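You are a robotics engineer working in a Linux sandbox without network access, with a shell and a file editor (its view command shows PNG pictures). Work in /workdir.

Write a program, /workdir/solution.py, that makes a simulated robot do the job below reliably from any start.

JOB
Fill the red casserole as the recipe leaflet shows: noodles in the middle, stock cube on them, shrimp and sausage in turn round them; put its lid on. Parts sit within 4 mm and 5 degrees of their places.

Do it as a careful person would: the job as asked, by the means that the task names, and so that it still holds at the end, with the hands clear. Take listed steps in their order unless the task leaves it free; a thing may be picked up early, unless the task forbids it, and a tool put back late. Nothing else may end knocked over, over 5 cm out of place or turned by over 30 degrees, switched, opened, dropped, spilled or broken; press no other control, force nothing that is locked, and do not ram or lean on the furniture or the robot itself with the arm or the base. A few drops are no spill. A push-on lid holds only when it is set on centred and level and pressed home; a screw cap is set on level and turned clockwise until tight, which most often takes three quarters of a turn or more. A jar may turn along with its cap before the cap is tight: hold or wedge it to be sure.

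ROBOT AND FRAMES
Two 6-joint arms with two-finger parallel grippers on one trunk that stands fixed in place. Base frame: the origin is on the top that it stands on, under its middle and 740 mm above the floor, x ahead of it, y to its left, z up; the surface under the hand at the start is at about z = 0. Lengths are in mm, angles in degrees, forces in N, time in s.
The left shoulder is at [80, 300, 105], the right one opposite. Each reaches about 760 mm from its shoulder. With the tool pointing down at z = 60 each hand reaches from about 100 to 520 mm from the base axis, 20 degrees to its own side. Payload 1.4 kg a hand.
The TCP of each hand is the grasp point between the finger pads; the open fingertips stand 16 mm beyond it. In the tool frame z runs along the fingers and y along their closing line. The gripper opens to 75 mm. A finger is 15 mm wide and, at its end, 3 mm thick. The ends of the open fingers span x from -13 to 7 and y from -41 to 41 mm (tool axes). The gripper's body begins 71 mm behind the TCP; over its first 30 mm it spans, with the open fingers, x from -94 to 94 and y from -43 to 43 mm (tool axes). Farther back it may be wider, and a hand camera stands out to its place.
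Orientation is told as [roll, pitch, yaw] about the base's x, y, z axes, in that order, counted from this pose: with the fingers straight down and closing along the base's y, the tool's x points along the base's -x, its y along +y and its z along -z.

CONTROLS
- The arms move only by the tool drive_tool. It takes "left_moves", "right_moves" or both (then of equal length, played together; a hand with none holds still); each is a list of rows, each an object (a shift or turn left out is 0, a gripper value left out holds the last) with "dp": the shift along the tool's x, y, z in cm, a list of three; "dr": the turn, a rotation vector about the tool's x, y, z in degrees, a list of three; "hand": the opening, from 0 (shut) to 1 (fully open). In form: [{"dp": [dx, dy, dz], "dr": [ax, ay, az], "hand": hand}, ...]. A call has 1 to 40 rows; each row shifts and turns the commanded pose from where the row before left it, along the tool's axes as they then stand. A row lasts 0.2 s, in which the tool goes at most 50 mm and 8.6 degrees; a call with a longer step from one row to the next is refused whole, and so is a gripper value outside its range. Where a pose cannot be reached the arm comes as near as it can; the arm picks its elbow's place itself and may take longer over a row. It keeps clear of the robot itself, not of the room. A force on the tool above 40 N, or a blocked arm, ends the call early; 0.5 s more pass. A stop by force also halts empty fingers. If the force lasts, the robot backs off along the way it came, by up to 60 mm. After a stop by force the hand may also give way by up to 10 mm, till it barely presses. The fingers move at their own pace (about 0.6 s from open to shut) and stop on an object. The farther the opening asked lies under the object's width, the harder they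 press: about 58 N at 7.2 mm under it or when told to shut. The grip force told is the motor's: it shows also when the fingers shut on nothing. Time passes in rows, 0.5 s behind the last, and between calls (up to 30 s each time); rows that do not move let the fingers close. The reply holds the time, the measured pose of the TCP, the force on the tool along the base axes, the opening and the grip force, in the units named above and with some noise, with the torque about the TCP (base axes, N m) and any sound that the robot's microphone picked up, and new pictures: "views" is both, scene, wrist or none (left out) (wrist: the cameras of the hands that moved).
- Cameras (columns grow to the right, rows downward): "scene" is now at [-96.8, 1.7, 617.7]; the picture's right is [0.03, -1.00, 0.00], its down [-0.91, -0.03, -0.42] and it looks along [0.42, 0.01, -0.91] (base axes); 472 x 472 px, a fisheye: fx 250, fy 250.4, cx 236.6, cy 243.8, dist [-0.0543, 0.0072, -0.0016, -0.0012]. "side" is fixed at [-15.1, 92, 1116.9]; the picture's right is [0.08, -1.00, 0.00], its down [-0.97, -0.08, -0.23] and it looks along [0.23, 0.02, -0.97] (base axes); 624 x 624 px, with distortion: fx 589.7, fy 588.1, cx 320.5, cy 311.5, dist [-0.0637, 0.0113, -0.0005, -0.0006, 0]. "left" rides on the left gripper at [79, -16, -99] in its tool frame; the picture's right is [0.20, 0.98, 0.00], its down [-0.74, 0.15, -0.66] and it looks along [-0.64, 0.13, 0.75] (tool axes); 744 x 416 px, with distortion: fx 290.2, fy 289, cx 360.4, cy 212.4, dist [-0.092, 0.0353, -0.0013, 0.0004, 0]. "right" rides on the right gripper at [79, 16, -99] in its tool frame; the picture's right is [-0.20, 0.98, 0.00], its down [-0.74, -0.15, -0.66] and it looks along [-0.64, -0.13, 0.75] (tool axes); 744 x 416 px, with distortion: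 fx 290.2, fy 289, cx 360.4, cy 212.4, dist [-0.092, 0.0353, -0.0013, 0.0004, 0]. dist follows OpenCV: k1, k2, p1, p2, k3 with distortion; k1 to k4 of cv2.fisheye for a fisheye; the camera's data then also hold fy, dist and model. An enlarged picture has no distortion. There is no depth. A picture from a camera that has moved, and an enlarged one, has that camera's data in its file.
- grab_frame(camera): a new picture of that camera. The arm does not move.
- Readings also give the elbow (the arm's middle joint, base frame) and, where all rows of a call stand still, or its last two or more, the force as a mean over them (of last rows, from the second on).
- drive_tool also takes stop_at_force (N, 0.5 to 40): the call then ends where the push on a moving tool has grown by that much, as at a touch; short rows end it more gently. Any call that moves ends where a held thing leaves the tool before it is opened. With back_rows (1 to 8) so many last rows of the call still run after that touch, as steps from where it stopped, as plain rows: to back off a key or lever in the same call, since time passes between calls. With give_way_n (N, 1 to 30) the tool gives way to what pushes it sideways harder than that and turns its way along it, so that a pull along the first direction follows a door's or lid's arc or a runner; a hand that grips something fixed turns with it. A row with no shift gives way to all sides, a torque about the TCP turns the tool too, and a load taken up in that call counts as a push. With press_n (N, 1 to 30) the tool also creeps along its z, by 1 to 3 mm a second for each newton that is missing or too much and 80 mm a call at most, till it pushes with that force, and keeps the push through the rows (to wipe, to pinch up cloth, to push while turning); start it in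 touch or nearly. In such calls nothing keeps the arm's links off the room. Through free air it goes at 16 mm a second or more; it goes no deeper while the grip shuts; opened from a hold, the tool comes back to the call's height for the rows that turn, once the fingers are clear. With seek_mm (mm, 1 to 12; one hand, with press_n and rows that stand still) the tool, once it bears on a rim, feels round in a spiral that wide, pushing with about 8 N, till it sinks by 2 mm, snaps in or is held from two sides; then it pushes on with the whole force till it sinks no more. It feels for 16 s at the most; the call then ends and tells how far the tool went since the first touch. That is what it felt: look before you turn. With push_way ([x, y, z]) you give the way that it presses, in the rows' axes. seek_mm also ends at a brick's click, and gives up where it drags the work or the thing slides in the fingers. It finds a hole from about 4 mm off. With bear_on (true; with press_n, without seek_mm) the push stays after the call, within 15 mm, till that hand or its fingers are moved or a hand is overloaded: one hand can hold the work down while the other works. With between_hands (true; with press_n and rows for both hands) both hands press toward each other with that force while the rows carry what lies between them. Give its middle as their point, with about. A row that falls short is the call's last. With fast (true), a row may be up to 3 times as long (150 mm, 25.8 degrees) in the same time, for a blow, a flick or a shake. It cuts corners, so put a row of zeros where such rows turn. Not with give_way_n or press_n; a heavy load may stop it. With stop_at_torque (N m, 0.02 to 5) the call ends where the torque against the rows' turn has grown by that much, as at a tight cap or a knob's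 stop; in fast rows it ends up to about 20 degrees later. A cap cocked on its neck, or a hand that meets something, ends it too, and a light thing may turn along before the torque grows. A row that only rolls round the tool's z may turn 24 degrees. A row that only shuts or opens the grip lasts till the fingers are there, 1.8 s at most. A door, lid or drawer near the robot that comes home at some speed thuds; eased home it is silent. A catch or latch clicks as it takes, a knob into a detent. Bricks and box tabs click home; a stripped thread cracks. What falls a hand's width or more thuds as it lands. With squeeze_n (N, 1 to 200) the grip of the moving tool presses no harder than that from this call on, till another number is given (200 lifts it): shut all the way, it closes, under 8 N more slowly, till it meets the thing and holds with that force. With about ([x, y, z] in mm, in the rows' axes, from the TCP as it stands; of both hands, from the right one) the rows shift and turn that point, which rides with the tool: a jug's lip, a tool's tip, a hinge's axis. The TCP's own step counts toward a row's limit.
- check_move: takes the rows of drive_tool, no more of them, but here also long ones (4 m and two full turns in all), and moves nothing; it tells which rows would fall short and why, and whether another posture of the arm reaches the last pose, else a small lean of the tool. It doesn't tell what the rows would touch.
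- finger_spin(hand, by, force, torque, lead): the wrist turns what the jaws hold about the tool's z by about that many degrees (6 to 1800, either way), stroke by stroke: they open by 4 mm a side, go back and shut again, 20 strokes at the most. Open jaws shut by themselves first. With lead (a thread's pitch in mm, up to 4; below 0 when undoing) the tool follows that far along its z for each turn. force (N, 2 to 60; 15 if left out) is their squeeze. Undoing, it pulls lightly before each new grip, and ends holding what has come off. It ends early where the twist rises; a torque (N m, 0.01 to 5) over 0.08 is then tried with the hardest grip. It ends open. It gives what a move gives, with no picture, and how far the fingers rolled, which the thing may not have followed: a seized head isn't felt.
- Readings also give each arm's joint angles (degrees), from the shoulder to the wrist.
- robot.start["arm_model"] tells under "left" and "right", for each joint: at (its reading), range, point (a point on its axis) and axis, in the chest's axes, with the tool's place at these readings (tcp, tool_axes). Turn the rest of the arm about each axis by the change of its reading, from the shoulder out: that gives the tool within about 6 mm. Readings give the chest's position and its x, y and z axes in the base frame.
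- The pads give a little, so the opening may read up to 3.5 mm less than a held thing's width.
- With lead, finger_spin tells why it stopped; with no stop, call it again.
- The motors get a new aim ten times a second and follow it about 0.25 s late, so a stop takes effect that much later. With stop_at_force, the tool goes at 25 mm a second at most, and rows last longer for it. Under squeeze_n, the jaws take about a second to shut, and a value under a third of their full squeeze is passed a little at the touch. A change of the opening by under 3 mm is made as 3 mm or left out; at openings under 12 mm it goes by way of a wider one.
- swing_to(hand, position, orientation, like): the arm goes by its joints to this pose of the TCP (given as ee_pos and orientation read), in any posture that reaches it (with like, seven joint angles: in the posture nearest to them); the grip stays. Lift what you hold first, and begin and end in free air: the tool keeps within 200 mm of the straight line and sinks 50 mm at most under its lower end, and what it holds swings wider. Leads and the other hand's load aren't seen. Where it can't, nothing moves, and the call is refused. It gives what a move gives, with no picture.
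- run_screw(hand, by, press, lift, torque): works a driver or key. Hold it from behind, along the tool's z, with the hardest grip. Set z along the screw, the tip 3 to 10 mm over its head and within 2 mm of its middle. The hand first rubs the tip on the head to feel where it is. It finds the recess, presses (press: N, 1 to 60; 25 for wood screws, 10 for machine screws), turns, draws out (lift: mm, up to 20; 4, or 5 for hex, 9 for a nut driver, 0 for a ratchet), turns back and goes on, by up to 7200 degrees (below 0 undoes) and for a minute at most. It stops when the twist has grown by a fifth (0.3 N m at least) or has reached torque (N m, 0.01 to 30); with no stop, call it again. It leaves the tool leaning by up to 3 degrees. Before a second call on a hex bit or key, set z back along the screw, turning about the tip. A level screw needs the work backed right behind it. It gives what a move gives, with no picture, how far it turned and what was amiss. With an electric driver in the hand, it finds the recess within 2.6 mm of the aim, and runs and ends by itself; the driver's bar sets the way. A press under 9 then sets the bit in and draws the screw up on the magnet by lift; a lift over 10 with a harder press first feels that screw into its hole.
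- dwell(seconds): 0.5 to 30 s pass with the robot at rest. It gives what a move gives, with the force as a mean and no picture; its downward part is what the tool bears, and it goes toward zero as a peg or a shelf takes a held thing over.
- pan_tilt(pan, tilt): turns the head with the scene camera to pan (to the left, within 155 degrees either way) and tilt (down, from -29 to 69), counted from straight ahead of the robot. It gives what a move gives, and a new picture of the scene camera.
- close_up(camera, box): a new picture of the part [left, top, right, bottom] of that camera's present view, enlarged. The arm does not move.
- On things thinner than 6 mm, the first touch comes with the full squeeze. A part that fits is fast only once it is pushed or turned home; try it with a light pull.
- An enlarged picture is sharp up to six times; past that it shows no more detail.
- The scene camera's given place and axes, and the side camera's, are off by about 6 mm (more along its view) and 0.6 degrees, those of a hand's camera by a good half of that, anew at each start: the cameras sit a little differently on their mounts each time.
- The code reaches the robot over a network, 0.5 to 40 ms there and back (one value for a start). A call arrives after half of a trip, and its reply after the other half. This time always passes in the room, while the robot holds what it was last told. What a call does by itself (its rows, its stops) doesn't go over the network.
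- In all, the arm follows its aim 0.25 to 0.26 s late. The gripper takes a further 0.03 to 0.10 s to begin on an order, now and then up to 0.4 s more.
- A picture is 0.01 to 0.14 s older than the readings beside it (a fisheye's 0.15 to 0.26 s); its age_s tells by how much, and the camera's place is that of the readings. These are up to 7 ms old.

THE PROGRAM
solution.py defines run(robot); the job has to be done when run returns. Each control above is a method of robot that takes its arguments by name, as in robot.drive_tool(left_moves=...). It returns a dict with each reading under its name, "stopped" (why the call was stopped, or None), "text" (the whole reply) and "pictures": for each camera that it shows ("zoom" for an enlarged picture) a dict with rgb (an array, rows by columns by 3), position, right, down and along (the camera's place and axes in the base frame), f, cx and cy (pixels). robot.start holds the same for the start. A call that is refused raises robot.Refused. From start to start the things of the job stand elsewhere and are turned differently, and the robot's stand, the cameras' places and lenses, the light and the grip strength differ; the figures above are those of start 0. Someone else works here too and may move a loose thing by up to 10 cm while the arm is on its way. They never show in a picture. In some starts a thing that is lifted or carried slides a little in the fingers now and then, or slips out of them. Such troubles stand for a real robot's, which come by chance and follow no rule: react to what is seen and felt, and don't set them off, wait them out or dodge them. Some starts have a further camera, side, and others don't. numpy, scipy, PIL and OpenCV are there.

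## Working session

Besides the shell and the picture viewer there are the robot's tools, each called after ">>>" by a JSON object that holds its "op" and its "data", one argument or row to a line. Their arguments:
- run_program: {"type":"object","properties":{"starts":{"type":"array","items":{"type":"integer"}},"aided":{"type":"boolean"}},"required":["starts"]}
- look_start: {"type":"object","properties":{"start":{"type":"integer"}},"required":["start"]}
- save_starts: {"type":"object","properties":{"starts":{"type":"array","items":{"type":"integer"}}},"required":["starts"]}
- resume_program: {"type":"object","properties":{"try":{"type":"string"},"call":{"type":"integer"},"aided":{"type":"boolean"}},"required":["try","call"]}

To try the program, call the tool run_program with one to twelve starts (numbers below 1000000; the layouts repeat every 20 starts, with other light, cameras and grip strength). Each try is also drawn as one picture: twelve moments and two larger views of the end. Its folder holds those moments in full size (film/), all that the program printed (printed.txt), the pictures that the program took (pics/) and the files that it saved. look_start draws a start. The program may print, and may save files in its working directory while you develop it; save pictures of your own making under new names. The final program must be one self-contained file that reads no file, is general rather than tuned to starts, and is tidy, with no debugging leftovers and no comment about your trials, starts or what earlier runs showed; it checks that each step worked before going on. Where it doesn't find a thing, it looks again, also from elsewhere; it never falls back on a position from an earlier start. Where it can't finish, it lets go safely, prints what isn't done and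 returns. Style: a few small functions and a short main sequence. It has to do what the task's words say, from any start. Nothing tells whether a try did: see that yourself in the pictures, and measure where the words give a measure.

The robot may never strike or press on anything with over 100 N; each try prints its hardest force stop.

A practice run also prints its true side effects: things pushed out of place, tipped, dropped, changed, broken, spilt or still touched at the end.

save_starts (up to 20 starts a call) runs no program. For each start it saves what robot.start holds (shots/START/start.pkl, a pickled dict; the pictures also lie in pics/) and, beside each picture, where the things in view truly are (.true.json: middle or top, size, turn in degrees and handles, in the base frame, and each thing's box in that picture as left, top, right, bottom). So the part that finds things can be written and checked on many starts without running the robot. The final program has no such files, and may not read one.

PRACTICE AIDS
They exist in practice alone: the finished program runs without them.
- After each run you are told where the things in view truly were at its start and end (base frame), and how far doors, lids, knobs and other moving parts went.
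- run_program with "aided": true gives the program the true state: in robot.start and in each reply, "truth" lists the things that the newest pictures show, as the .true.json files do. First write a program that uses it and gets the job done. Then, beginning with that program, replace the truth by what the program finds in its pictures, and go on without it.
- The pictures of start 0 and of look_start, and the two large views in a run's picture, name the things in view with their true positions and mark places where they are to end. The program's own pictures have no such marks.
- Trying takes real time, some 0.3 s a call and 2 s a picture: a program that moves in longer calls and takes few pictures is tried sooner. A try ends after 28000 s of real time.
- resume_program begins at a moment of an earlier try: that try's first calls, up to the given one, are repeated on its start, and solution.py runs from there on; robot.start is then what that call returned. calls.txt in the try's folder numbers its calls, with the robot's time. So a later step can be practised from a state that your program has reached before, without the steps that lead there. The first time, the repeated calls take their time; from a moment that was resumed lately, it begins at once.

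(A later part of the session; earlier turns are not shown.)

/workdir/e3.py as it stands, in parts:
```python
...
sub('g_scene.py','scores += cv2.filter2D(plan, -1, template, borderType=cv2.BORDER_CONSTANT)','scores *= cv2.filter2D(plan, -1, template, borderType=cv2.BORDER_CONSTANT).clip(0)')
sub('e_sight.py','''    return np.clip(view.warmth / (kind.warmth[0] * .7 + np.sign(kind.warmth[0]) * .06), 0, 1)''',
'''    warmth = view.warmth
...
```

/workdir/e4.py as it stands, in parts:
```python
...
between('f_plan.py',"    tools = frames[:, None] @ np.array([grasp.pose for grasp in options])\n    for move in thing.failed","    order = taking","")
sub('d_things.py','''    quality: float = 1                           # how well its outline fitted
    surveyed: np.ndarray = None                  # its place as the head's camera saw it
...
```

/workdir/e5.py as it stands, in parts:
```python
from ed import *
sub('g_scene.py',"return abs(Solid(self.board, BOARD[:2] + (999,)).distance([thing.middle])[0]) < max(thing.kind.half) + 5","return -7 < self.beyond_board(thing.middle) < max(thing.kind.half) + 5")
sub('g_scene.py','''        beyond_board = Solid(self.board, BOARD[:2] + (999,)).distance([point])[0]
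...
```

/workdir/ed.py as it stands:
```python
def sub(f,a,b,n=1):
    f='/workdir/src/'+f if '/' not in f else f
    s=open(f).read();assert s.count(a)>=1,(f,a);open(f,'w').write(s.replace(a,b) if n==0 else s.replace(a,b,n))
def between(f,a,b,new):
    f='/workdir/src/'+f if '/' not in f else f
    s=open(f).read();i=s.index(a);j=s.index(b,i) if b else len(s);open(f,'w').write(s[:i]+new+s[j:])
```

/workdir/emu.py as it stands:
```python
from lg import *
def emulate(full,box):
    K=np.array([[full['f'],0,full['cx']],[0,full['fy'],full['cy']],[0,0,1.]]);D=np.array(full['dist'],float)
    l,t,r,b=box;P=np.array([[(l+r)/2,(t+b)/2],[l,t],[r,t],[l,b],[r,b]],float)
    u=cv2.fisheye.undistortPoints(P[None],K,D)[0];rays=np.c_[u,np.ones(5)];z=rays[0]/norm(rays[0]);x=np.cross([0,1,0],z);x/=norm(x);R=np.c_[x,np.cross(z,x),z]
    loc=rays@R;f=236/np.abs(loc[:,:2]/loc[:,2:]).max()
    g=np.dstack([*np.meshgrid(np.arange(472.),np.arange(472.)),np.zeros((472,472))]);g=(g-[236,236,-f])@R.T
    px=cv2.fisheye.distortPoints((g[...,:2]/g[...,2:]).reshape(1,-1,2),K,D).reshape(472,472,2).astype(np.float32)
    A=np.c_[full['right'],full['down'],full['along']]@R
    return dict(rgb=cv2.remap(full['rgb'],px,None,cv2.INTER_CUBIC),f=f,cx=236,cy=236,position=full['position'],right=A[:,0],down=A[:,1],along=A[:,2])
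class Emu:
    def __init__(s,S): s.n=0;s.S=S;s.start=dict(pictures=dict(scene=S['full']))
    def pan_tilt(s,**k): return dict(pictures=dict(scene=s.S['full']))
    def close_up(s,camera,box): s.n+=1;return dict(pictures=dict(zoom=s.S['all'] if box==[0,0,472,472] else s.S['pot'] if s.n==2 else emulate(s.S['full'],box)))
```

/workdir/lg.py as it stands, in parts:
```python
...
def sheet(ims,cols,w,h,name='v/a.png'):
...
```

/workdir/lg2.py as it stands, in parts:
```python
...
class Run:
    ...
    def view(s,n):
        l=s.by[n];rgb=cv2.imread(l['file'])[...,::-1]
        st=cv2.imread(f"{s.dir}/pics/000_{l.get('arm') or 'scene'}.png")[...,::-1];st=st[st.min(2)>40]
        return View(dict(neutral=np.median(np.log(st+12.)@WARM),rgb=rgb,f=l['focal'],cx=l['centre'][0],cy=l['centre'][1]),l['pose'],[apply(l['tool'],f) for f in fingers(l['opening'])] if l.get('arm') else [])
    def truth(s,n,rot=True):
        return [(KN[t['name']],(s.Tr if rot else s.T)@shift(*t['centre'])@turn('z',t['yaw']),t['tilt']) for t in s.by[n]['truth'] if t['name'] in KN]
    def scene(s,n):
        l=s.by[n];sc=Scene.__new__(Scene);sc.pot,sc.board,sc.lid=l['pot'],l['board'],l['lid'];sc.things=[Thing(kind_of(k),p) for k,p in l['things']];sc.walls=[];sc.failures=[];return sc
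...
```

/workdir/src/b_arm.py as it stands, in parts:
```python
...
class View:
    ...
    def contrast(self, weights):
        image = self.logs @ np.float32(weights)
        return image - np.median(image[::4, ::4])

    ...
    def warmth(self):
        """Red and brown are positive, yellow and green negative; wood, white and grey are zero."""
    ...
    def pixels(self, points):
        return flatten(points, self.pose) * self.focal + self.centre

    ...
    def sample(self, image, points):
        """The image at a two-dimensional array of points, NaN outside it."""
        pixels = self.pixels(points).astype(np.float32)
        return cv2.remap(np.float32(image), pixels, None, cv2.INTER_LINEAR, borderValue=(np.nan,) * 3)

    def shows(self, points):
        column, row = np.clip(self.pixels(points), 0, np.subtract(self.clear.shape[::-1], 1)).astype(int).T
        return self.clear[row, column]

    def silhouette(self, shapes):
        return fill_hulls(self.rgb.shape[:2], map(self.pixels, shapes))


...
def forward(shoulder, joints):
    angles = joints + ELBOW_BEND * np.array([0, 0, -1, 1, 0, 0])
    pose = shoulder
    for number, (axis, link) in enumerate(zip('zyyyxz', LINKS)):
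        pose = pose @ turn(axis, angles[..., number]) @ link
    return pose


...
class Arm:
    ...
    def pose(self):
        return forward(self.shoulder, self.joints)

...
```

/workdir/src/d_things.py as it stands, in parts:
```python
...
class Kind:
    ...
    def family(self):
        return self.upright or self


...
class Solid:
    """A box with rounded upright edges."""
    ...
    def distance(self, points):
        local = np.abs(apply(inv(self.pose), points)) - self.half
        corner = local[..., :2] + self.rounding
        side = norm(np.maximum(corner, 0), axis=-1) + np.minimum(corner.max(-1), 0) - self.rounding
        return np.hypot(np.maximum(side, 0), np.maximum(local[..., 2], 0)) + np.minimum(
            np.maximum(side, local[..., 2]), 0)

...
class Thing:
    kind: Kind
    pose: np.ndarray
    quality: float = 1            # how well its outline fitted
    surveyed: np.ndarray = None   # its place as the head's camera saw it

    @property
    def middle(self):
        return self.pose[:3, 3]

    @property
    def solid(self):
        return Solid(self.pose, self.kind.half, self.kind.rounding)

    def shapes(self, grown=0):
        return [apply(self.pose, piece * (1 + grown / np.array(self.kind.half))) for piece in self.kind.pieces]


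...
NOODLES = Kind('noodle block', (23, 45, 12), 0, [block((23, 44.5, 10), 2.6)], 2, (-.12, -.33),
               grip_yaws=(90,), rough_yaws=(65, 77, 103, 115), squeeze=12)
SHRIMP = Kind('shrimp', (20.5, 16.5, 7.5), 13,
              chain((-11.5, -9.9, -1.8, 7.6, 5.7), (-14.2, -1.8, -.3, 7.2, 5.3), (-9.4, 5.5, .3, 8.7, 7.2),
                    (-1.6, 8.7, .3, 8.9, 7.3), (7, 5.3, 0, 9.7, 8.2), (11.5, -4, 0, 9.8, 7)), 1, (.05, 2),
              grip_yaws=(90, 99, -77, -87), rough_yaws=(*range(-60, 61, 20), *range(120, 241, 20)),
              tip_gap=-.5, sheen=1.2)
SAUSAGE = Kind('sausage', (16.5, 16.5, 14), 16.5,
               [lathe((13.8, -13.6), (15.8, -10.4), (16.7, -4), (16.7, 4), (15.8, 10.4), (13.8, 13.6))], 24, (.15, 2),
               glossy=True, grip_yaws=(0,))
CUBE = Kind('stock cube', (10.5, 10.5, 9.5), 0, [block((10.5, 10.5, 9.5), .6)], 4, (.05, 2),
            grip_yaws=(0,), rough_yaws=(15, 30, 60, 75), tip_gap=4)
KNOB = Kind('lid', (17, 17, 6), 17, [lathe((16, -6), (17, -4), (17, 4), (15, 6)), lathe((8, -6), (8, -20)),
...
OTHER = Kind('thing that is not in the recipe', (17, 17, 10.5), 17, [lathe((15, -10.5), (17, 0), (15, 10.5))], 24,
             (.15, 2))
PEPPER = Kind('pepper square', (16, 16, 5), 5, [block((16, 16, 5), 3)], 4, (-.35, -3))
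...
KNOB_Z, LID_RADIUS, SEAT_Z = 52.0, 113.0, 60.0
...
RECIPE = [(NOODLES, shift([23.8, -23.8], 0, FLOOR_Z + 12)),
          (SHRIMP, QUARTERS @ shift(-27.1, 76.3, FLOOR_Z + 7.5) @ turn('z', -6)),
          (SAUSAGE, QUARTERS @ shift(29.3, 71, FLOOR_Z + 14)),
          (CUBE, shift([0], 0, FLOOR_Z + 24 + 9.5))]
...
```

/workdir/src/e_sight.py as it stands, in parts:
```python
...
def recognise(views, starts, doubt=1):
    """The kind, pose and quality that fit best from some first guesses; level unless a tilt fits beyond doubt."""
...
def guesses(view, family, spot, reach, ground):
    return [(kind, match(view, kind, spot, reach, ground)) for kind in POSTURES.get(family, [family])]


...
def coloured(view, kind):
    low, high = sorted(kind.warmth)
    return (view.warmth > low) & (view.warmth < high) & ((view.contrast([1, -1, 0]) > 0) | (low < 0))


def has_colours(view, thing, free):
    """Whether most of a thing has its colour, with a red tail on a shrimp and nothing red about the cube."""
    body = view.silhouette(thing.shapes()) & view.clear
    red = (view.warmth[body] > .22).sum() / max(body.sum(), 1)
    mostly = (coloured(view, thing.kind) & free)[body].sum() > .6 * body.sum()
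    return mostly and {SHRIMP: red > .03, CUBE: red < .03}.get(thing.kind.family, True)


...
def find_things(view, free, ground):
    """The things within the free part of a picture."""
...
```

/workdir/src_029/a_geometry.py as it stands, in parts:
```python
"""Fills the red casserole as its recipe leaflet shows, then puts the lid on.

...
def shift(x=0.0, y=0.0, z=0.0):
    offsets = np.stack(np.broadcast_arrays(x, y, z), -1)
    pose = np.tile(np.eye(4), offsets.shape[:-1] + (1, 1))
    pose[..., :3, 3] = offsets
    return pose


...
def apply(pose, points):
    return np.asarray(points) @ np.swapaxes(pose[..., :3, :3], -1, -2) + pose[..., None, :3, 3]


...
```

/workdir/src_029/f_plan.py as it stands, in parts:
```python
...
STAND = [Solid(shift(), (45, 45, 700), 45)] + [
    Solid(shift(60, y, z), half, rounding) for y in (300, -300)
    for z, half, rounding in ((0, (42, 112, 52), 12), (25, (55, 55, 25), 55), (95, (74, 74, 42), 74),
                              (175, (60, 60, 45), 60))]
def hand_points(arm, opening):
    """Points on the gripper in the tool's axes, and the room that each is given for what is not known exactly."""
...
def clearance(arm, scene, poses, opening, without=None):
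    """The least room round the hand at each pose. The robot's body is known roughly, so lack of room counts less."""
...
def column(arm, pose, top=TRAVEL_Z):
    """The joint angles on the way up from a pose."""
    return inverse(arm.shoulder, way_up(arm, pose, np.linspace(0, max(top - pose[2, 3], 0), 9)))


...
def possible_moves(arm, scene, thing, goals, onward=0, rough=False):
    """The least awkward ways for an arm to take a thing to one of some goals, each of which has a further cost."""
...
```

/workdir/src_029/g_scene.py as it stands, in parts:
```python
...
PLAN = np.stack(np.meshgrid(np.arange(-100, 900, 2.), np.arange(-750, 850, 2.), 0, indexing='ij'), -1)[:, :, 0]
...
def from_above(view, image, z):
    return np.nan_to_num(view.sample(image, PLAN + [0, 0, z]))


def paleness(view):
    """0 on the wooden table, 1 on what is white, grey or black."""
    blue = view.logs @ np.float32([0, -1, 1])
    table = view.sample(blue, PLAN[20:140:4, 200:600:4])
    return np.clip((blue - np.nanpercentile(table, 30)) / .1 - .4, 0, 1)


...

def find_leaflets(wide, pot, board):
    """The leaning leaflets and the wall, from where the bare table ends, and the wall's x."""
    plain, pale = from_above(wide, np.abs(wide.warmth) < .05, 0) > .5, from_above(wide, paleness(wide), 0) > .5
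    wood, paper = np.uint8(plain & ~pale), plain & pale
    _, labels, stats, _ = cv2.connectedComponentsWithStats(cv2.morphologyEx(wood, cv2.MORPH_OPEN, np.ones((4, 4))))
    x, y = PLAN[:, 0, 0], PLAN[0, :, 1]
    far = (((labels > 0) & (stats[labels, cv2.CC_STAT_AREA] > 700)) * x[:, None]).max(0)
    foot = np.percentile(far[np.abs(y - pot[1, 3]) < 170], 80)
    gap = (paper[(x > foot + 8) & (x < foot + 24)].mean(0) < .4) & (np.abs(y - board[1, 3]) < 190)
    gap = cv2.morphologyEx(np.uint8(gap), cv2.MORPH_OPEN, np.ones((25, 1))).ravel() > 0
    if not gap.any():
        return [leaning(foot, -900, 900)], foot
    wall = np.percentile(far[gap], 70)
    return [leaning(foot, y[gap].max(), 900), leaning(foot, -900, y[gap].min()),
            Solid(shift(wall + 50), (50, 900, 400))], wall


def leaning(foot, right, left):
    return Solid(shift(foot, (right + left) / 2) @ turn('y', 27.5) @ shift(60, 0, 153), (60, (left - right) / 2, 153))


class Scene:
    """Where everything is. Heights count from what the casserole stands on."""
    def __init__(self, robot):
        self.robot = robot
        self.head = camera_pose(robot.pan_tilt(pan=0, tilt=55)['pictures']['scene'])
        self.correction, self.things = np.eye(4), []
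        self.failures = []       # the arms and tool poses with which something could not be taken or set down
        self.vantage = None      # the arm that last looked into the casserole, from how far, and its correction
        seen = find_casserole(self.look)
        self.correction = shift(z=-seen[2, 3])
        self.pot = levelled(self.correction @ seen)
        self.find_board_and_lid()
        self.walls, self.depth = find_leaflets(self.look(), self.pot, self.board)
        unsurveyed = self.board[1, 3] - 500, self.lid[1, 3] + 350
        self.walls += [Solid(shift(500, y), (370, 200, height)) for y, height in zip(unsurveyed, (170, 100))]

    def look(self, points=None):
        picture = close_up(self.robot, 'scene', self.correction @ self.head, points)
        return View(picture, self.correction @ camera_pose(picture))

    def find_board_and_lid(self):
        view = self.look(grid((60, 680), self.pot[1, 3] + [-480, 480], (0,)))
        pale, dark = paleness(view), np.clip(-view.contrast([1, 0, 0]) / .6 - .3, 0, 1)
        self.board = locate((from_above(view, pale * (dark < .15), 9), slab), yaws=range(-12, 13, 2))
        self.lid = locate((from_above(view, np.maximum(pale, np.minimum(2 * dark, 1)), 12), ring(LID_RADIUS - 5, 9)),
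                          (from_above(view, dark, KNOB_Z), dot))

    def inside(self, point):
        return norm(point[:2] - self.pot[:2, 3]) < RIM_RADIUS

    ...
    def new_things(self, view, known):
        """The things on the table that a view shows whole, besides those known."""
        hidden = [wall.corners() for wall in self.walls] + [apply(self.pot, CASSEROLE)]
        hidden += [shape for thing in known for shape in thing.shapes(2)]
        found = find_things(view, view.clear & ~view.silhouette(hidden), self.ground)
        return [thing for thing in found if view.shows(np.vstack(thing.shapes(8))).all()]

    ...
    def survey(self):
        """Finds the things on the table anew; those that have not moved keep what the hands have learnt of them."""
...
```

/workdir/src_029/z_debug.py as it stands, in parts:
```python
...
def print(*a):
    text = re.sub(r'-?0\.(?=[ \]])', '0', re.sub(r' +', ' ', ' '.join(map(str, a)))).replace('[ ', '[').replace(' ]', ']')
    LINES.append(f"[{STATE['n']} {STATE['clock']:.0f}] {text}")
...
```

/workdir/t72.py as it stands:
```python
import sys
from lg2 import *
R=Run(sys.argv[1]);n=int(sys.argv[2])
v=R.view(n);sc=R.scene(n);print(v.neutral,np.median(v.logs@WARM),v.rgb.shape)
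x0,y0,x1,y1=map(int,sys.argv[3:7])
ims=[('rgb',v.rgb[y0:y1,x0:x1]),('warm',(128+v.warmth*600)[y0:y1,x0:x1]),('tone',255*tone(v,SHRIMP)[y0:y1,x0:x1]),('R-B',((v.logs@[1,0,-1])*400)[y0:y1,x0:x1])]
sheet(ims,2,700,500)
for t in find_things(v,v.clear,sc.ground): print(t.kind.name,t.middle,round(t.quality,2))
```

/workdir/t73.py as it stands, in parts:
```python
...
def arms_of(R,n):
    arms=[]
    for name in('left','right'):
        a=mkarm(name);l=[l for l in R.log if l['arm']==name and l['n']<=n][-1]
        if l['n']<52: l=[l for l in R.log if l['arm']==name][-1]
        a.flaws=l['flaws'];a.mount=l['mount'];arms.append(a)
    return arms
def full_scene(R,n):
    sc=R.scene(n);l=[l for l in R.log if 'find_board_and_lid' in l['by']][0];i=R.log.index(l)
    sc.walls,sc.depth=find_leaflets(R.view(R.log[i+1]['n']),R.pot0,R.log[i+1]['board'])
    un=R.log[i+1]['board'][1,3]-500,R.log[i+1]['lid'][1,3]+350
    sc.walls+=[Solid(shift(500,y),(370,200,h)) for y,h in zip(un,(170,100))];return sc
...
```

View /workdir/v/a.png

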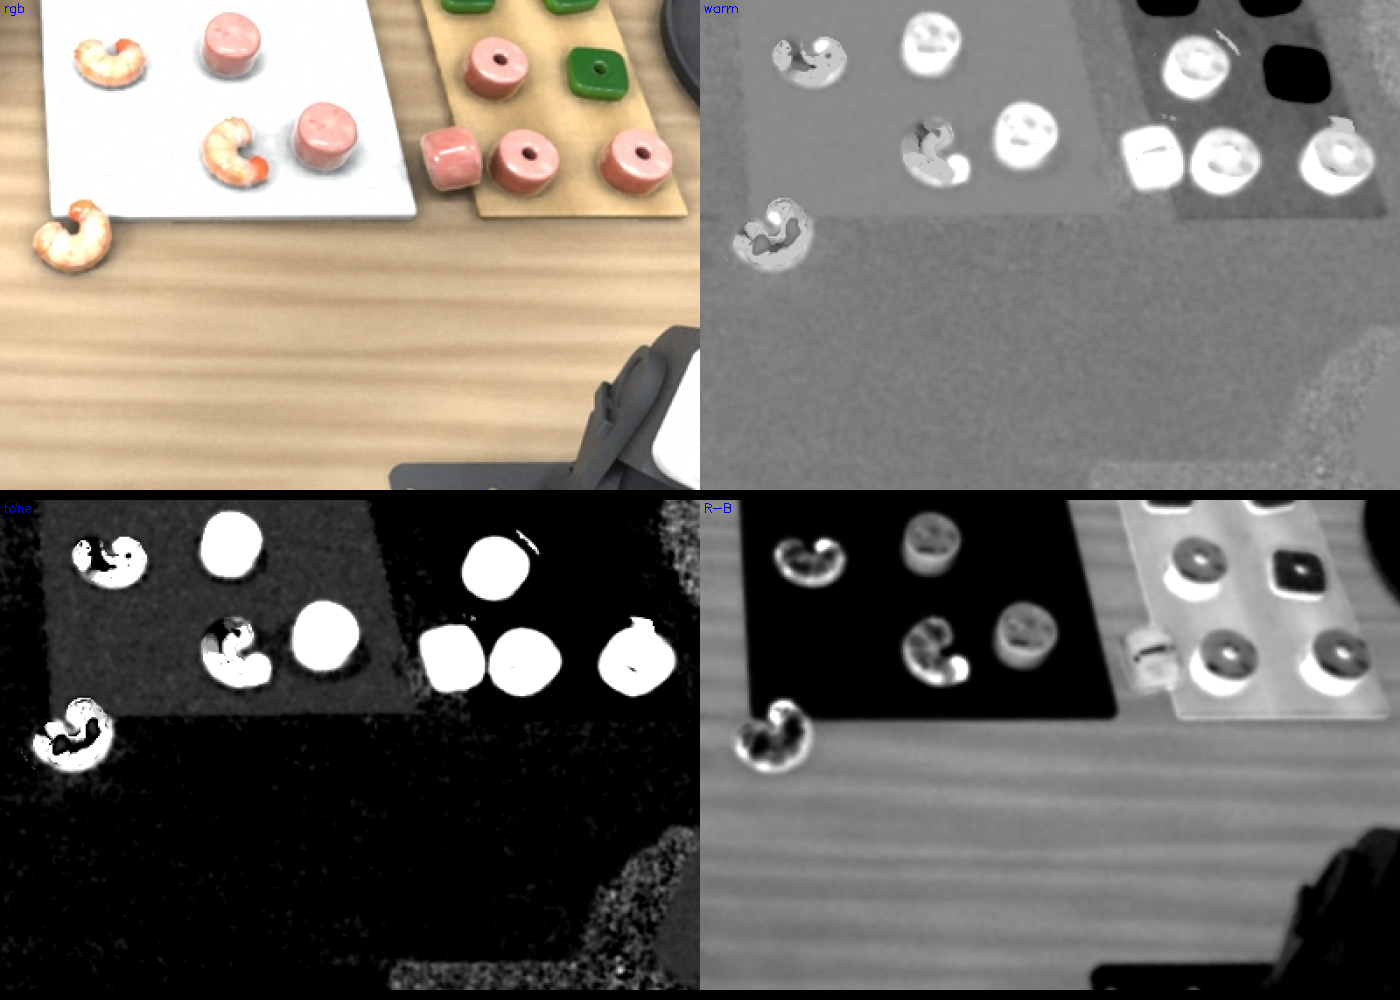

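```bash
cd /workdir; python3 - <<'E'
from lg2 import *
R=Run('029_start51');v=R.view(263);a=v.rgb.astype(int)
def show(n,x,y,w=12,h=1): print(n,a[y,x:x+w*2:2].tolist())
k=400/700
show('shrimp',int(20+75*k),int(100+68*k),20)
show('shrimp2',int(20+200*k),int(100+150*k),14)
show('wood',int(20+5*k),int(100+288*k),8)
show('tray',int(20+560*k),int(100+30*k),6)
show('board',int(20+150*k),int(100+130*k),3)
v=R.view(57 if 57 in R.by else R.log[30]['n'])
for l in R.log[:40]:
    if 'scan' in l['by']:
        v=R.view(l['n'])
        for k_,P,t in R.truth(l['n']):
            if k_ is NOODLES and v.shows(P[:3,3][None]).all():
                m=v.silhouette([apply(P,NOODLES.pieces[0]*.7)]);print('noodle',np.percentile(v.rgb[m],[10,50,90],axis=0).tolist())
import glob
for r in sorted(glob.glob('runs/02[189]_*')):
    try: R=Run(r.split('/')[-1])
    except Exception: continue
    l=[l for l in R.log if 'scan' in l['by']][0];v=R.view(l['n']);w=v.sample(v.rgb,PLAN[100:130:2,330:400:2]).reshape(-1,3)
    hs=[np.percentile(R.view(m['n']).rgb[...,0],99) for m in R.log if 'size_up' in m['by']][:6]
    print(r[5:],np.nanpercentile(w[:,0],[50,95]).round(),max(hs),end=' | ')
E
```

```text
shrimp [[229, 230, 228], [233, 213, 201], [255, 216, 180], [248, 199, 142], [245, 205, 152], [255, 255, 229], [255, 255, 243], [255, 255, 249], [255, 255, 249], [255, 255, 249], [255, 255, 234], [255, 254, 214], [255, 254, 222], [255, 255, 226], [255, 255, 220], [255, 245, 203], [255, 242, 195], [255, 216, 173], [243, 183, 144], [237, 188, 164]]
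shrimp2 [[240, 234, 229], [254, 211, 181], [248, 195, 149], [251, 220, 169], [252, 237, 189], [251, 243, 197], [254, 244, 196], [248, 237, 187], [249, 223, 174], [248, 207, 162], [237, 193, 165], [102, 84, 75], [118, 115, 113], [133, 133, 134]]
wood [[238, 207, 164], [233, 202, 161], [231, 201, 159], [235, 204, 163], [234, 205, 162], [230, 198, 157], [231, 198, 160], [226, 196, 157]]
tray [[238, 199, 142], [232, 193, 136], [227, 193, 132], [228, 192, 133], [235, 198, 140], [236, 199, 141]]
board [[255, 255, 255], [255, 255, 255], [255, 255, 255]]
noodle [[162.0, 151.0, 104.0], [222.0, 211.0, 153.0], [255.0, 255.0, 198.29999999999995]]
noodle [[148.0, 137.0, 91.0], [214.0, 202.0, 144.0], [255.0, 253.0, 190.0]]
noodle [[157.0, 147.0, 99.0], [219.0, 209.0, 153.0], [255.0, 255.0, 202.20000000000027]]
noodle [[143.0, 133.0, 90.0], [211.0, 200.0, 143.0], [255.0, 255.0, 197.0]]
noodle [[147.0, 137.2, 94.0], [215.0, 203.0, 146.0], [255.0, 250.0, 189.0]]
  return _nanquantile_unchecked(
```

```bash
cd /workdir; python3 - <<'E'
from ed import *
between('b_arm.py','''        reach = cv2.getStr''','''    def pixels(''','''        disc = cv2.getStructuringElement(cv2.MORPH_ELLIPSE, (int(self.focal / 55) * 2 + 1,) * 2)
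        surroundings = np.clip(2 * cv2.morphologyEx(image, cv2.MORPH_CLOSE, disc) - .04, 0, .12)
        red, _, blue = np.moveaxis(self.rgb, 2, 0)
        burnt_out = np.clip((red - 232) / 12, 0, 1) * np.clip((red - blue - 3) / 8, 0, 1)
        return image + burnt_out * (surroundings > 0) * np.maximum(surroundings - image, 0)

''')
E
OMP_NUM_THREADS=1 python3 t77.py 029_start51 021_start0 029_start59 021_start19 028_start40;python3 t72.py 029_start51 263 20 100 420 380
```

```text
029_start51 19 3 ['57 miss boiled sh[208. -61.  11.]t22', '57 miss boiled sh[ 258. -152.   16.]t0', '476 miss boiled sh[208. -61.  11.]t23', '476 miss boiled sh[ 258. -152.   16.]t0', '476 false shrimp[ 259. -383.    8.] 0.55']
96 things 5 errors 16 s
-0.013904204177664692 -0.017657638 (472, 472, 3)
thing that is not in the recipe [ 253.4 -314.5   14. ] 0.97
thing that is not in the recipe [ 315.2 -313.6   14. ] 0.98
sausage [ 254.3 -273.7   16.5] 0.96
sausage [ 265.5 -203.7   23. ] 0.97
sausage [ 326.8 -159.    23. ] 0.97
sausage [ 431.6 -221.3   23. ] 0.97
shrimp [ 259.6 -382.8    7.6] 0.56
pepper square [ 317.9 -378.     5.1] 0.68
pepper square [ 380.1 -377.6    5.1] 0.66
pepper square [ 379.3 -314.5    5.1] 0.67
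```

View /workdir/v/a.png

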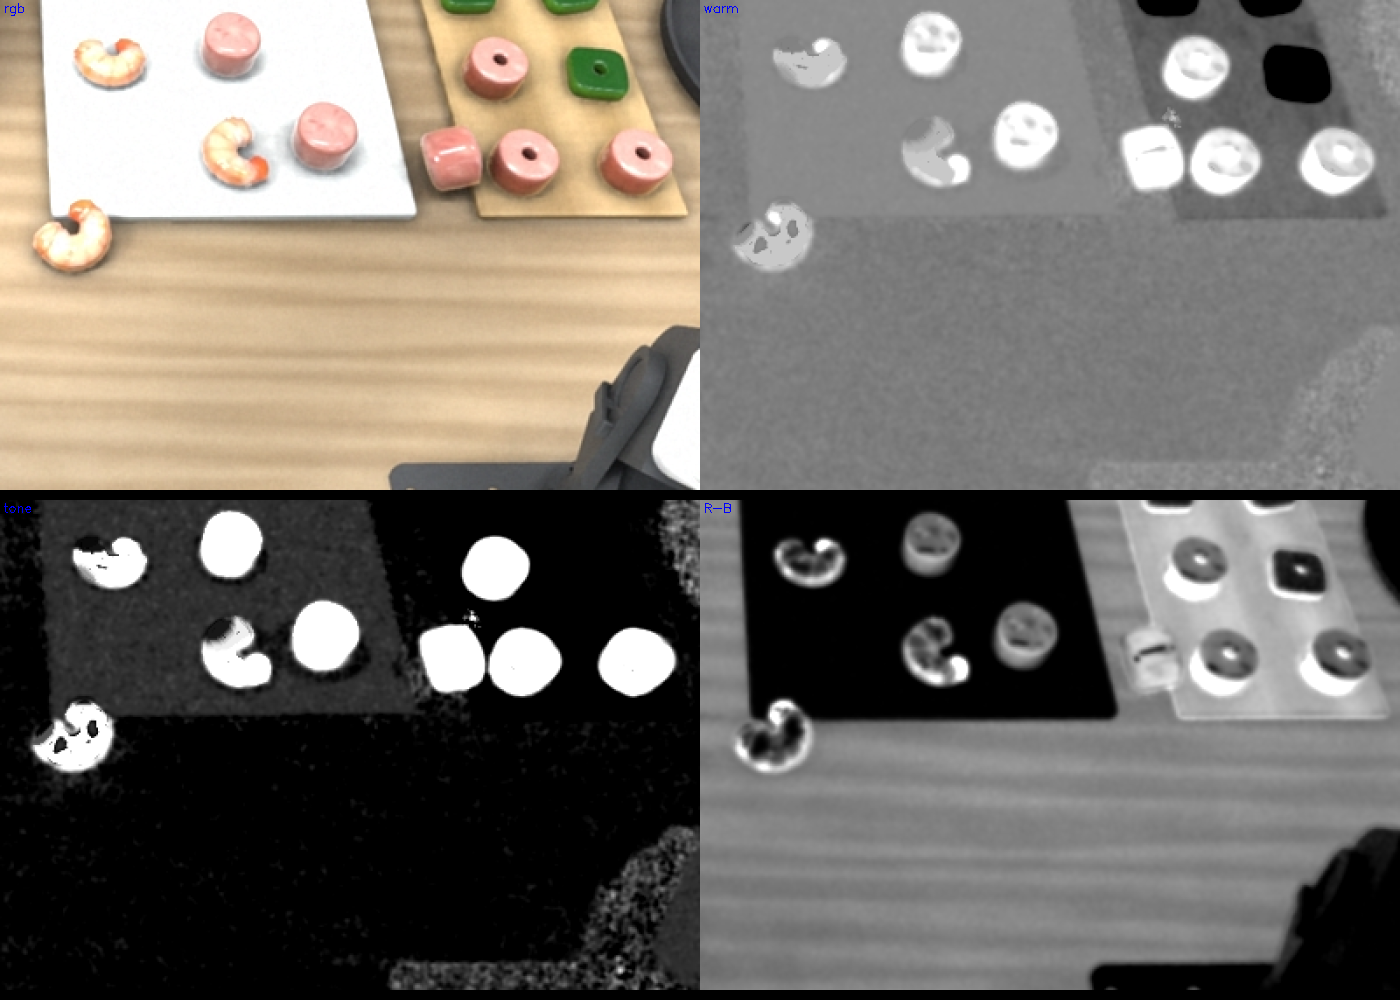

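```bash
cd /workdir; cat > t78.py <<'E'
from lg2 import *
import lg
R=Run(sys.argv[1]);n=int(sys.argv[2]);v=R.view(n);sc=R.scene(n)
def identify(view,families,spot,free,ground,_i=lg.identify):
    for f in families:
        t=Thing(*recognise([view],guesses(view,f,spot,int(max(f.half)),ground)));body=view.silhouette(t.shapes())&view.clear
        print('  ',f.name,t.middle.round(),round(t.quality,2),'col',round((coloured(view,t.kind)&free)[body].mean(),2),np.percentile(view.warmth[body],[30,97]).round(2).tolist(),end=';')
    print();return _i(view,families,spot,free,ground)
lg.identify=identify
find_things(v,v.clear,sc.ground)
E
python3 t78.py 029_start51 263 | cut -c1-250
```

```text
   sausage [ 253. -315.   14.] 0.97 col 0.74 [0.16, 0.43];   shrimp [ 257. -319.    8.] 0.64 col 0.96 [0.17, 0.43];   stock cube [ 251. -312.   10.] 0.43 col 0.93 [0.19, 0.45];
   sausage [ 315. -314.   14.] 0.98 col 0.73 [0.16, 0.39];   shrimp [ 322. -319.    8.] 0.56 col 0.96 [0.17, 0.4];   stock cube [ 313. -311.   10.] 0.42 col 0.93 [0.18, 0.41];
   sausage [ 254. -274.   16.] 0.96 col 0.75 [0.18, 0.42];   shrimp [ 259. -279.    8.] 0.68 col 0.96 [0.22, 0.42];   stock cube [ 264. -275.   11.] 0.49 col 0.97 [0.23, 0.42];
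   sausage [ 266. -204.   23.] 0.97 col 0.79 [0.18, 0.32];   shrimp [ 270. -207.   17.] 0.57 col 0.89 [0.19, 0.32];   stock cube [ 261. -200.   19.] 0.42 col 0.84 [0.17, 0.32];
   sausage [ 327. -159.   23.] 0.97 col 0.7 [0.15, 0.32];   shrimp [ 333. -162.   17.] 0.55 col 0.88 [0.17, 0.32];   stock cube [ 322. -156.   19.] 0.43 col 0.83 [0.15, 0.32];
   sausage [ 432. -221.   23.] 0.97 col 0.76 [0.17, 0.32];   shrimp [ 436. -223.   17.] 0.46 col 0.86 [0.18, 0.32];   stock cube [ 428. -218.   19.] 0.41 col 0.84 [0.18, 0.33];
   sausage [ 254. -377.   14.] 0.98 col 0.58 [0.13, 0.4];   shrimp [ 260. -383.    8.] 0.56 col 0.91 [0.14, 0.41];   stock cube [ 252. -374.   10.] 0.42 col 0.89 [0.15, 0.41];
   shrimp [ 258. -153.   17.] 0.65 col 0.47 [0.09, 0.3];   stock cube [ 251. -159.   19.] 0.41 col 0.48 [0.09, 0.31];
   shrimp [210. -65.   8.] 0.81 col 0.39 [0.09, 0.18];   stock cube [213. -70.  11.] 0.5 col 0.38 [0.1, 0.23];
   shrimp [ 258. -153.   17.] 0.65 col 0.47 [0.09, 0.3];
   shrimp [318. -89.  16.] 0.75 col 0.41 [0.09, 0.22];
   pepper square [ 318. -378.    5.] 0.68 col 0.96 [-1.21, -0.29];
   pepper square [ 380. -378.    5.] 0.66 col 0.95 [-1.2, -0.26];
   pepper square [ 379. -315.    5.] 0.67 col 0.95 [-1.17, -0.26];
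```

```bash
cd /workdir; python3 - <<'E'
from ed import *
sub('e_sight.py','''    return (view.warmth > low) & (view.warmth < high) & ((view.contrast([1, -1, 0]) > 0) | (low < 0))''','''    reddish = (view.contrast([1, -1, 0]) > 0) | (view.rgb[..., 0] > 240)
    return (view.warmth > low) & (view.warmth < high) & (reddish | (low < 0))''')
between('e_sight.py','''    red = (view.warmth[body] > .22)''','''

def identify''','''    if (coloured(view, thing.kind) & free)[body].sum() <= .55 * body.sum():
        return False
    reddest = np.percentile(view.warmth[body], 97)
    return {SHRIMP: reddest > .16, CUBE: reddest < .22}.get(thing.kind.family, True)
''')
E
OMP_NUM_THREADS=1 python3 t77.py
```

```text
021_start1 13 3 ['83 false shrimp[ 151. -377.    8.] 0.50', '478 false shrimp[ 151. -376.    8.] 0.47']
021_start2 16 3 ['55 miss smoked sa[626. -64.  14.]t0', '55 false shrimp[643. -65.   8.] 0.52', '389 miss smoked sa[626. -64.  14.]t0', '389 false shrimp[644. -66.   8.] 0.57']
021_start3 19 4 ['55 false shrimp[ 157. -358.    8.] 0.43']
022_start10 22 4 ['32 miss boiled sh[ 605. -245.    7.]t0', '261 miss boiled sh[ 605. -245.    7.]t0']
022_start13 11 6 ['556 false shrimp[270. 687.  16.] 0.57', '556 false shrimp[199. 615.   8.] 0.61', '556 false shrimp[497. 987.   7.] 0.64', '556 false shrimp[471. 857.   7.] 0.44', '556 false shrimp[329. 783.  17.] 0.46', '556 false shrimp[284. 709.  17.] 0.41']
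029_start50 17 3 ['57 miss boiled sh[ 601. -233.    7.]t0', '282 miss boiled sh[ 601. -233.    7.]t0']
029_start58 17 3 ['57 miss smoked sa[ 674. -172.   14.]t0', '388 miss smoked sa[ 674. -172.   14.]t0']
575 things 19 errors 109 s
```

```bash
cd /workdir; cat > t79.py <<'E'
from lg2 import *
ims=[]
for a in sys.argv[1:]:
    name,n,x,y=a.split(':');R=Run(name);p=np.array([float(x),float(y),12])
    for m in (int(n),int(n)+1):
        v=R.view(m)
        if v.shows(p[None]).all():
            c=v.pixels(p).astype(int);sl=np.s_[max(c[1]-50,0):c[1]+50,max(c[0]-60,0):c[0]+60];ims+=[(a,v.rgb[sl]),('w',(128+600*v.warmth)[sl])];break
sheet(ims,4,340,280)
E
python3 t79.py 021_start1:83:151:-377 021_start2:55:626:-64 021_start3:55:157:-358 022_start10:32:605:-245 029_start50:57:601:-233 029_start58:57:674:-172
```

```text
(no output)
```

View /workdir/v/a.png

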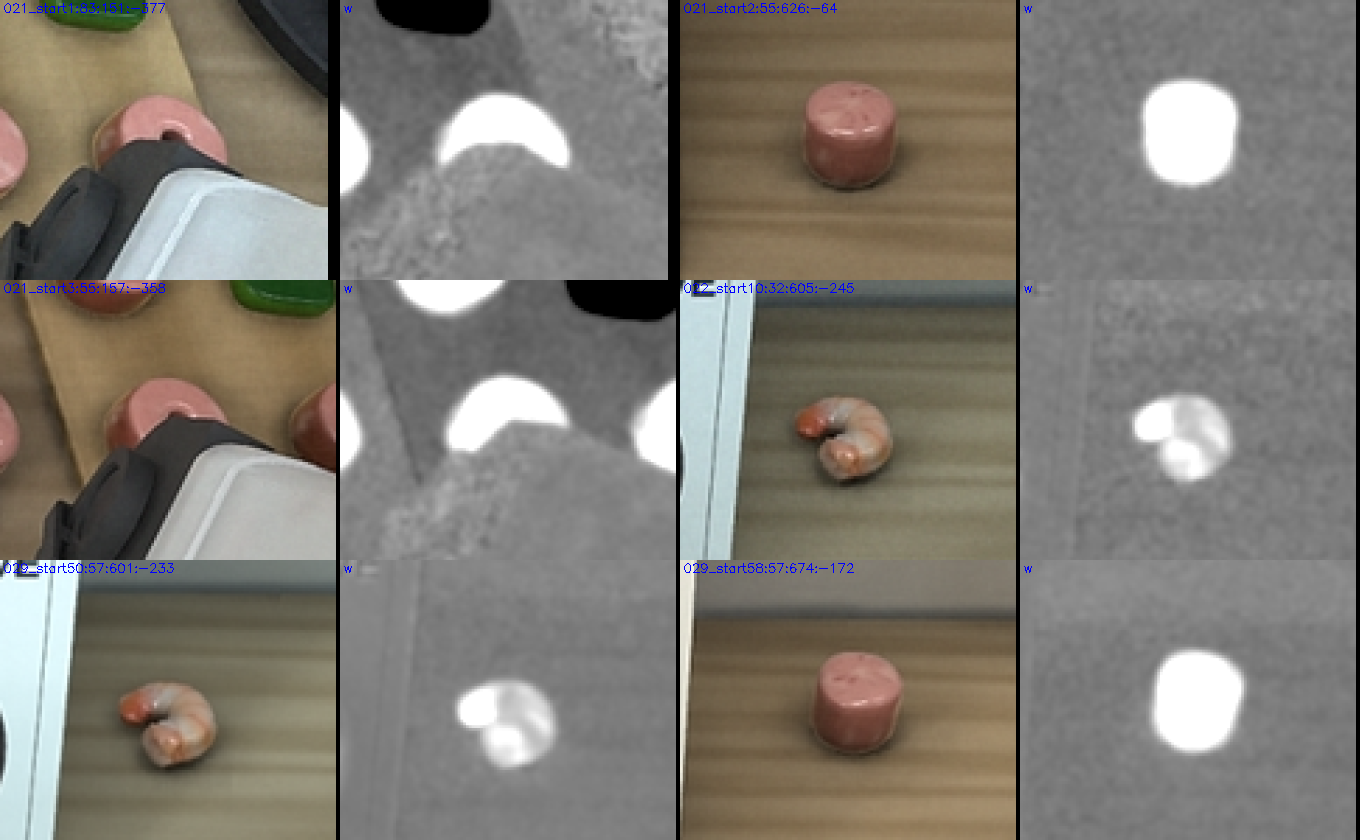

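```bash
cd /workdir; python3 - <<'E'
from ed import *
between('e_sight.py','''    best = max((thing for thing in things if''','''    if best and best.kind''','''    least = max(.4, *(thing.quality - .15 for thing in things))
    best = max((thing for thing in things if thing.quality > least and has_colours(view, thing, free)),
               key=lambda thing: thing.quality, default=None)
''')
E
cat > t80.py <<'E'
# identification in the hand's views from above
from lg2 import *
import multiprocessing as mp
FAM={'boiled shrimp':SHRIMP,'smoked sausage chunk':SAUSAGE,'half noodle block':NOODLES,'stock cube':CUBE,'sausage round':OTHER,'green pepper square':PEPPER}
def job(name):
    R=Run(name);out=[];t0=time.time();S=[l for l in R.log if 'size_up' in l['by']][:24]
    for l in S:
        sc=R.scene(l['n']);v=R.view(l['n'])
        if sc.inside(l['at']) or l['at'][2]>45: continue
        foot=R.pot0[0,3]+195;y=R.pot0[1,3];sc.walls=[leaning(foot,y-210,900),leaning(foot,-900,y-390),Solid(shift(foot+250),(50,900,400))]
        found=sc.new_things(v,[]);T=[(t,(R.T@np.r_[t['centre'],1])[:3]) for t in l['truth']]
        for f in found:
            t,p=min(T,key=lambda x:norm((x[1]-f.middle)[:2]));d=norm((p-f.middle)[:2])
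            out.append((name,l['n'],f.kind.family.name[:6],round(f.quality,2),t['name'] if d<16 else None,t['tilt'],d<16 and FAM.get(t['name']) is f.kind.family,f.middle.round()))
        t,p=min(T,key=lambda x:norm((x[1]-l['at'])[:2]))
        if norm((p-l['at'])[:2])<16 and not any(norm((p-f.middle)[:2])<16 for f in found): out.append((name,l['n'],'MISS',0,t['name'],t['tilt'],False,p.round()))
    return out,(time.time()-t0)/len(S)
if __name__=='__main__':
    names=sys.argv[1:] or [r.split('/')[-1] for r in sorted(glob.glob('runs/02[89]_*'))]
    with mp.Pool(2) as p: res=p.map(job,names,1)
    A=[o for r in res for o in r[0]];print('s/view',np.mean([r[1] for r in res]))
    for k in sorted({o[2] for o in A}):
        q=[o[3] for o in A if o[2]==k and o[6]]
        if q: print(k,len(q),np.percentile(q,[0,5,25,50]).round(2).tolist())
    for o in A:
        if not o[6]: print(*o)
E
OMP_NUM_THREADS=1 python3 t80.py | head -70
```

```text
s/view 0.3462459757922607
noodle 35 [0.76, 0.81, 0.85, 0.89]
pepper 7 [0.67, 0.68, 0.69, 0.69]
sausag 143 [0.76, 0.86, 0.93, 0.96]
shrimp 223 [0.44, 0.7, 0.85, 0.87]
stock  29 [0.7, 0.93, 0.96, 0.97]
thing  28 [0.89, 0.91, 0.94, 0.96]
028_start40 59 MISS 0 half noodle block 0 False [377. -61.  21.]
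028_start43 246 MISS 0 boiled shrimp 0 False [ 130. -200.   16.]
028_start43 768 thing  0.89 None 0 False [ 159. -418.   14.]
028_start43 804 MISS 0 smoked sausage chunk 0 False [ 152. -283.   23.]
028_start43 825 thing  0.89 None 0 False [ 158. -417.   14.]
028_start43 853 MISS 0 smoked sausage chunk 0 False [ 152. -283.   23.]
028_start43 874 thing  0.9 None 0 False [ 159. -418.   14.]
028_start43 917 MISS 0 smoked sausage chunk 0 False [ 152. -283.   23.]
028_start43 942 MISS 0 smoked sausage chunk 0 False [ 152. -283.   23.]
028_start43 967 MISS 0 smoked sausage chunk 0 False [ 152. -283.   23.]
028_start46 610 MISS 0 smoked sausage chunk 0 False [ 263. -363.   23.]
028_start46 698 MISS 0 smoked sausage chunk 0 False [ 395. -390.   23.]
028_start46 791 MISS 0 stock cube 0 False [ 528. -345.   19.]
028_start49 65 MISS 0 half noodle block 0 False [394.  43.  21.]
028_start49 100 MISS 0 half noodle block 0 False [476.  43.  21.]
028_start49 755 MISS 0 stock cube 0 False [652.  14.  10.]
028_start49 785 MISS 0 stock cube 0 False [652.  14.  10.]
028_start49 816 MISS 0 stock cube 0 False [652.  14.  10.]
028_start49 848 MISS 0 stock cube 0 False [652.  14.  10.]
028_start49 878 MISS 0 stock cube 0 False [652.  14.  10.]
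028_start53 121 MISS 0 half noodle block 0 False [436.   3.  21.]
028_start53 162 MISS 0 half noodle block 0 False [150. 125.  12.]
028_start53 882 MISS 0 boiled shrimp 0 False [345. -28.  16.]
029_start41 84 MISS 0 half noodle block 0 False [ 305. -109.   21.]
029_start45 84 MISS 0 half noodle block 0 False [350. -45.  21.]
029_start47 61 MISS 0 half noodle block 0 False [412. -54.  21.]
029_start47 122 MISS 0 half noodle block 0 False [494. -54.  21.]
029_start48 61 MISS 0 half noodle block 0 False [312. -64.  21.]
029_start48 297 MISS 0 boiled shrimp 0 False [ 473. -132.    7.]
029_start50 621 MISS 0 stock cube 0 False [ 584. -338.   10.]
029_start51 897 pepper 0.7 None 0 False [ 378. -314.    5.]
029_start54 742 MISS 0 smoked sausage chunk 24 False [ 172. -297.   18.]
029_start57 688 thing  0.94 None 0 False [ 254. -312.   14.]
029_start57 688 pepper 0.58 None 0 False [ 317. -313.    5.]
029_start59 158 MISS 0 half noodle block 0 False [297. -41.  21.]
029_start59 849 MISS 0 smoked sausage chunk 90 False [ 138. -205.   17.]
```

```bash
cd /workdir; python3 - <<'E'
from ed import *
# things
sub('d_things.py',"    surveyed: np.ndarray = None   # its place as the head's camera saw it\n","    sighting: 'Thing' = None      # how the head's camera saw it\n    pushed: tuple = None          # the way it was last pushed, and where that should have brought its middle\n")
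sub('d_things.py',"rough_yaws=(15, 30, 60, 75), tip_gap=4)","rough_yaws=(15, 30, 60, 75))")
# leaflets
between('g_scene.py','def find_leaflets','def leaning','''def table_end(pale, columns, beyond):
    """The first x beyond a given one at which the bare table gives way to something pale in many columns."""
    x = PLAN[:, 0, 0]
    rise = cv2.filter2D(pale, -1, np.repeat([[-1.], [1.]], 7, axis=0)).clip(0)[:, columns].mean(1) * (x > beyond)
    first = np.argmax(rise > .6 * rise.max())
    return x[first + rise[first:first + 8].argmax()]


def find_leaflets(view, pot, board):
    """The leaning leaflets and the wall that shows between them, and the wall's x."""
    pale, x, y = from_above(view, paleness(view), 0), PLAN[:, 0, 0], PLAN[0, :, 1]
    foot = table_end(pale, np.abs(y - pot[1, 3]) < 200, pot[0, 3] + 60)
    paper = (pale > .5) & (from_above(view, np.abs(view.warmth) < .05, 0) > .5)
    gap = (paper[(x > foot + 8) & (x < foot + 24)].mean(0) < .4) & (np.abs(y - board[1, 3]) < 190)
    gap = cv2.morphologyEx(np.uint8(gap), cv2.MORPH_OPEN, np.ones((25, 1))).ravel() > 0
    if not gap.any():
        return [leaning(foot, -900, 900)], foot
    wall = table_end(pale, np.abs(y - np.median(y[gap])) < 40, foot + 60)
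    return [leaning(foot, y[gap].max(), 900), leaning(foot, -900, y[gap].min()),
            Solid(shift(wall + 50), (50, 900, 400))], wall


''')
sub('g_scene.py','''        self.find_board_and_lid()
        self.walls, self.depth = find_leaflets(self.look(), self.pot, self.board)
''','''        self.walls, self.depth = find_leaflets(self.find_board_and_lid(), self.pot, self.board)
''')
sub('g_scene.py','''    def find_board_and_lid(self):
''','''    def find_board_and_lid(self):
        """Notes where they are, and gives the view in which they were found."""
''')
sub('g_scene.py','''                          (from_above(view, dark, KNOB_Z), dot))
''','''                          (from_above(view, dark, KNOB_Z), dot))
        return view
''')
E
cat > t76.py <<'E'
from t73 import *
from emu import Emu
from surv import survey
def rep(name,v,pot,board,T):
    w,depth=find_leaflets(v,pot,board);foot=w[0].pose[0,3]-123.9
    r=[t for t in T if t['name']=='recipe leaflet']
    print(name,'foot',round(foot-pot[0,3]),'wall',round(depth-foot),len(w),[round(x.pose[1,3]+s*x.half[1]-pot[1,3]) for x,s in zip(w[:2],(-1,1))],[round(foot-t['centre'][0]) for t in r],end=' | ')
for r in sorted(glob.glob('runs/029_*')):
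    name=r.split('/')[-1];R=Run(name);l=[l for l in R.log if 'find_board_and_lid' in l['by']][0];i=R.log.index(l);v=R.view(l['n'])
    rep(name[4:],v,R.pot0,R.log[i+1]['board'],[t for m in R.log for t in m['truth'] or [] if t['name']=='recipe leaflet'][:1])
for s in range(0,40):
    try: S,T=survey(s)
    except Exception as e: continue
    sc=Scene(Emu(S));rep(s,sc.find_board_and_lid(),sc.pot,sc.board,T)
E
python3 t76.py
```

```text
start41 foot 192 wall 202 3 [-213, -391] [-77] | start44 foot 181 wall 194 3 [-214, -384] [-95] | start45 foot 191 wall 192 3 [-211, -387] [-86] | start47 foot 177 wall 202 3 [-199, -375] [-83] | start48 foot 179 wall 200 3 [-228, -394] [-82] | start50 foot 205 wall 190 3 [-180, -388] [-103] | start51 foot 173 wall 198 3 [-220, -394] [-97] | start52 foot 196 wall 198 3 [-205, -383] [-89] | start54 foot 209 wall 194 3 [-211, -389] [-79] | start57 foot 196 wall 198 3 [-215, -391] [-95] | start58 foot 184 wall 196 3 [-139, -383] [-93] | start59 foot 180 wall 194 3 [-214, -388] [-95] | 20 foot 178 wall 200 3 [-198, -384] [] | 21 foot 192 wall 204 3 [-214, -394] [] | 22 foot 184 wall 184 3 [-156, -390] [] | 23 foot 210 wall 196 3 [-210, -380] [] | 24 foot 180 wall 198 3 [-213, -383] [] | 25 foot 192 wall 192 3 [-211, -387] [] | 26 foot 193 wall 192 3 [-244, -382] [] | 27 foot 180 wall 196 3 [-200, -376] [] | 28 foot 179 wall 206 3 [-222, -386] [] | 29 foot 202 wall 200 3 [-167, -383] [] | 30 foot 209 wall 188 3 [-179, -385] [] | 31 foot 176 wall 202 3 [-215, -391] [] | 32 foot 202 wall 204 3 [-201, -383] [] | 33 foot 174 wall 202 3 [-200, -378] [] | 34 foot 210 wall 198 3 [-206, -382] [] | 35 foot 190 wall 190 3 [-201, -389] [] | 36 foot 226 wall 198 3 [-209, -387] [] | 37 foot 199 wall 196 3 [-216, -390] [] | 38 foot 189 wall 200 3 [-136, -382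] [] | 39 foot 182 wall 202 3 [-210, -390] [] | 
```

```bash
cd /workdir; python3 - <<'E'
from lg2 import *
for s in (58,50,47,48):
    R=Run(f'029_start{s}');T=[t for m in R.log for t in m['truth'] or [] if t['name']=='recipe leaflet'][0];P=[t for m in R.log for t in m['truth'] or [] if t['name']=='red casserole'][0]
    print(s,T['centre'],T['yaw'],P['centre'],T['centre'][1]-210-P['centre'][1])
E
cat > t81.py <<'E'
from t73 import *
R=Run('029_start41');l=[l for l in R.log if l['n']<=201 and l['arm']=='right'][-1];sc=full_scene(R,l['n']);a=arms_of(R,l['n'])[1]
sh=min((t for t in sc.things if t.kind is SHRIMP),key=lambda t:norm(t.middle-l['at']));places=sc.pot@dict(RECIPE)[SHRIMP]
m=min(possible_moves(a,sc,sh,places),key=lambda m:m.cost);sc.things.remove(sh)
start=column(a,m.tool)[-1];goal=column(a,m.goal@m.grasp.pose)[-1];print(start,goal,sc.pot[:3,3])
for s in np.linspace(0,1,8):
    j=start+(goal-start)*s;T=forward(a.shoulder,j);hand,_=hand_points(a,39)
    print(j,T[:3,3],clearance(a,sc,T[None],39),[round(x.distance(apply(T,hand)).min()) for x in STAND[:1]])
E
python3 t81.py
```

```text
58 [641.0, 119.0, 133.0] -91.0 [365.0, 44.0, 34.0] -135.0
50 [597.0, 36.0, 133.0] -91.0 [297.0, 0.0, 34.0] -174.0
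47 [643.0, 150.0, 133.0] -90.0 [375.0, 137.0, 34.0] -197.0
48 [540.0, 137.0, 133.0] -91.0 [271.0, 150.0, 34.0] -223.0
[ 81.8  -2.6 107.5  75.2  -0.8 -69.9] [73.7 27.5 70.9 81.8 -0.7 67.6] [198.3 102.    0. ]
[ 81.8  -2.6 107.5  75.2  -0.8 -69.9] [133.1 -60.2 125. ] [13.9] [8]
[ 80.6   1.7 102.3  76.1  -0.8 -50.2] [131.5 -53.8 129.4] [5.8] [-6]
[ 79.5   6.   97.1  77.1  -0.8 -30.6] [127.  -43.4 132.2] [10.9] [17]
[ 78.3  10.3  91.8  78.   -0.8 -10.9] [121.2 -28.1 133.7] [20.] [34]
[77.2 14.6 86.6 78.9 -0.8  8.7] [116.2  -7.7 133.6] [20.] [29]
[76.  18.9 81.4 79.9 -0.8 28.3] [113.9  17.3 132.1] [13.] [-3]
[74.8 23.2 76.1 80.8 -0.8 48. ] [116.1  45.7 129.3] [-2.5] [-23]
[73.7 27.5 70.9 81.8 -0.7 67.6] [123.9  75.7 125. ] [16.4] [33]
```

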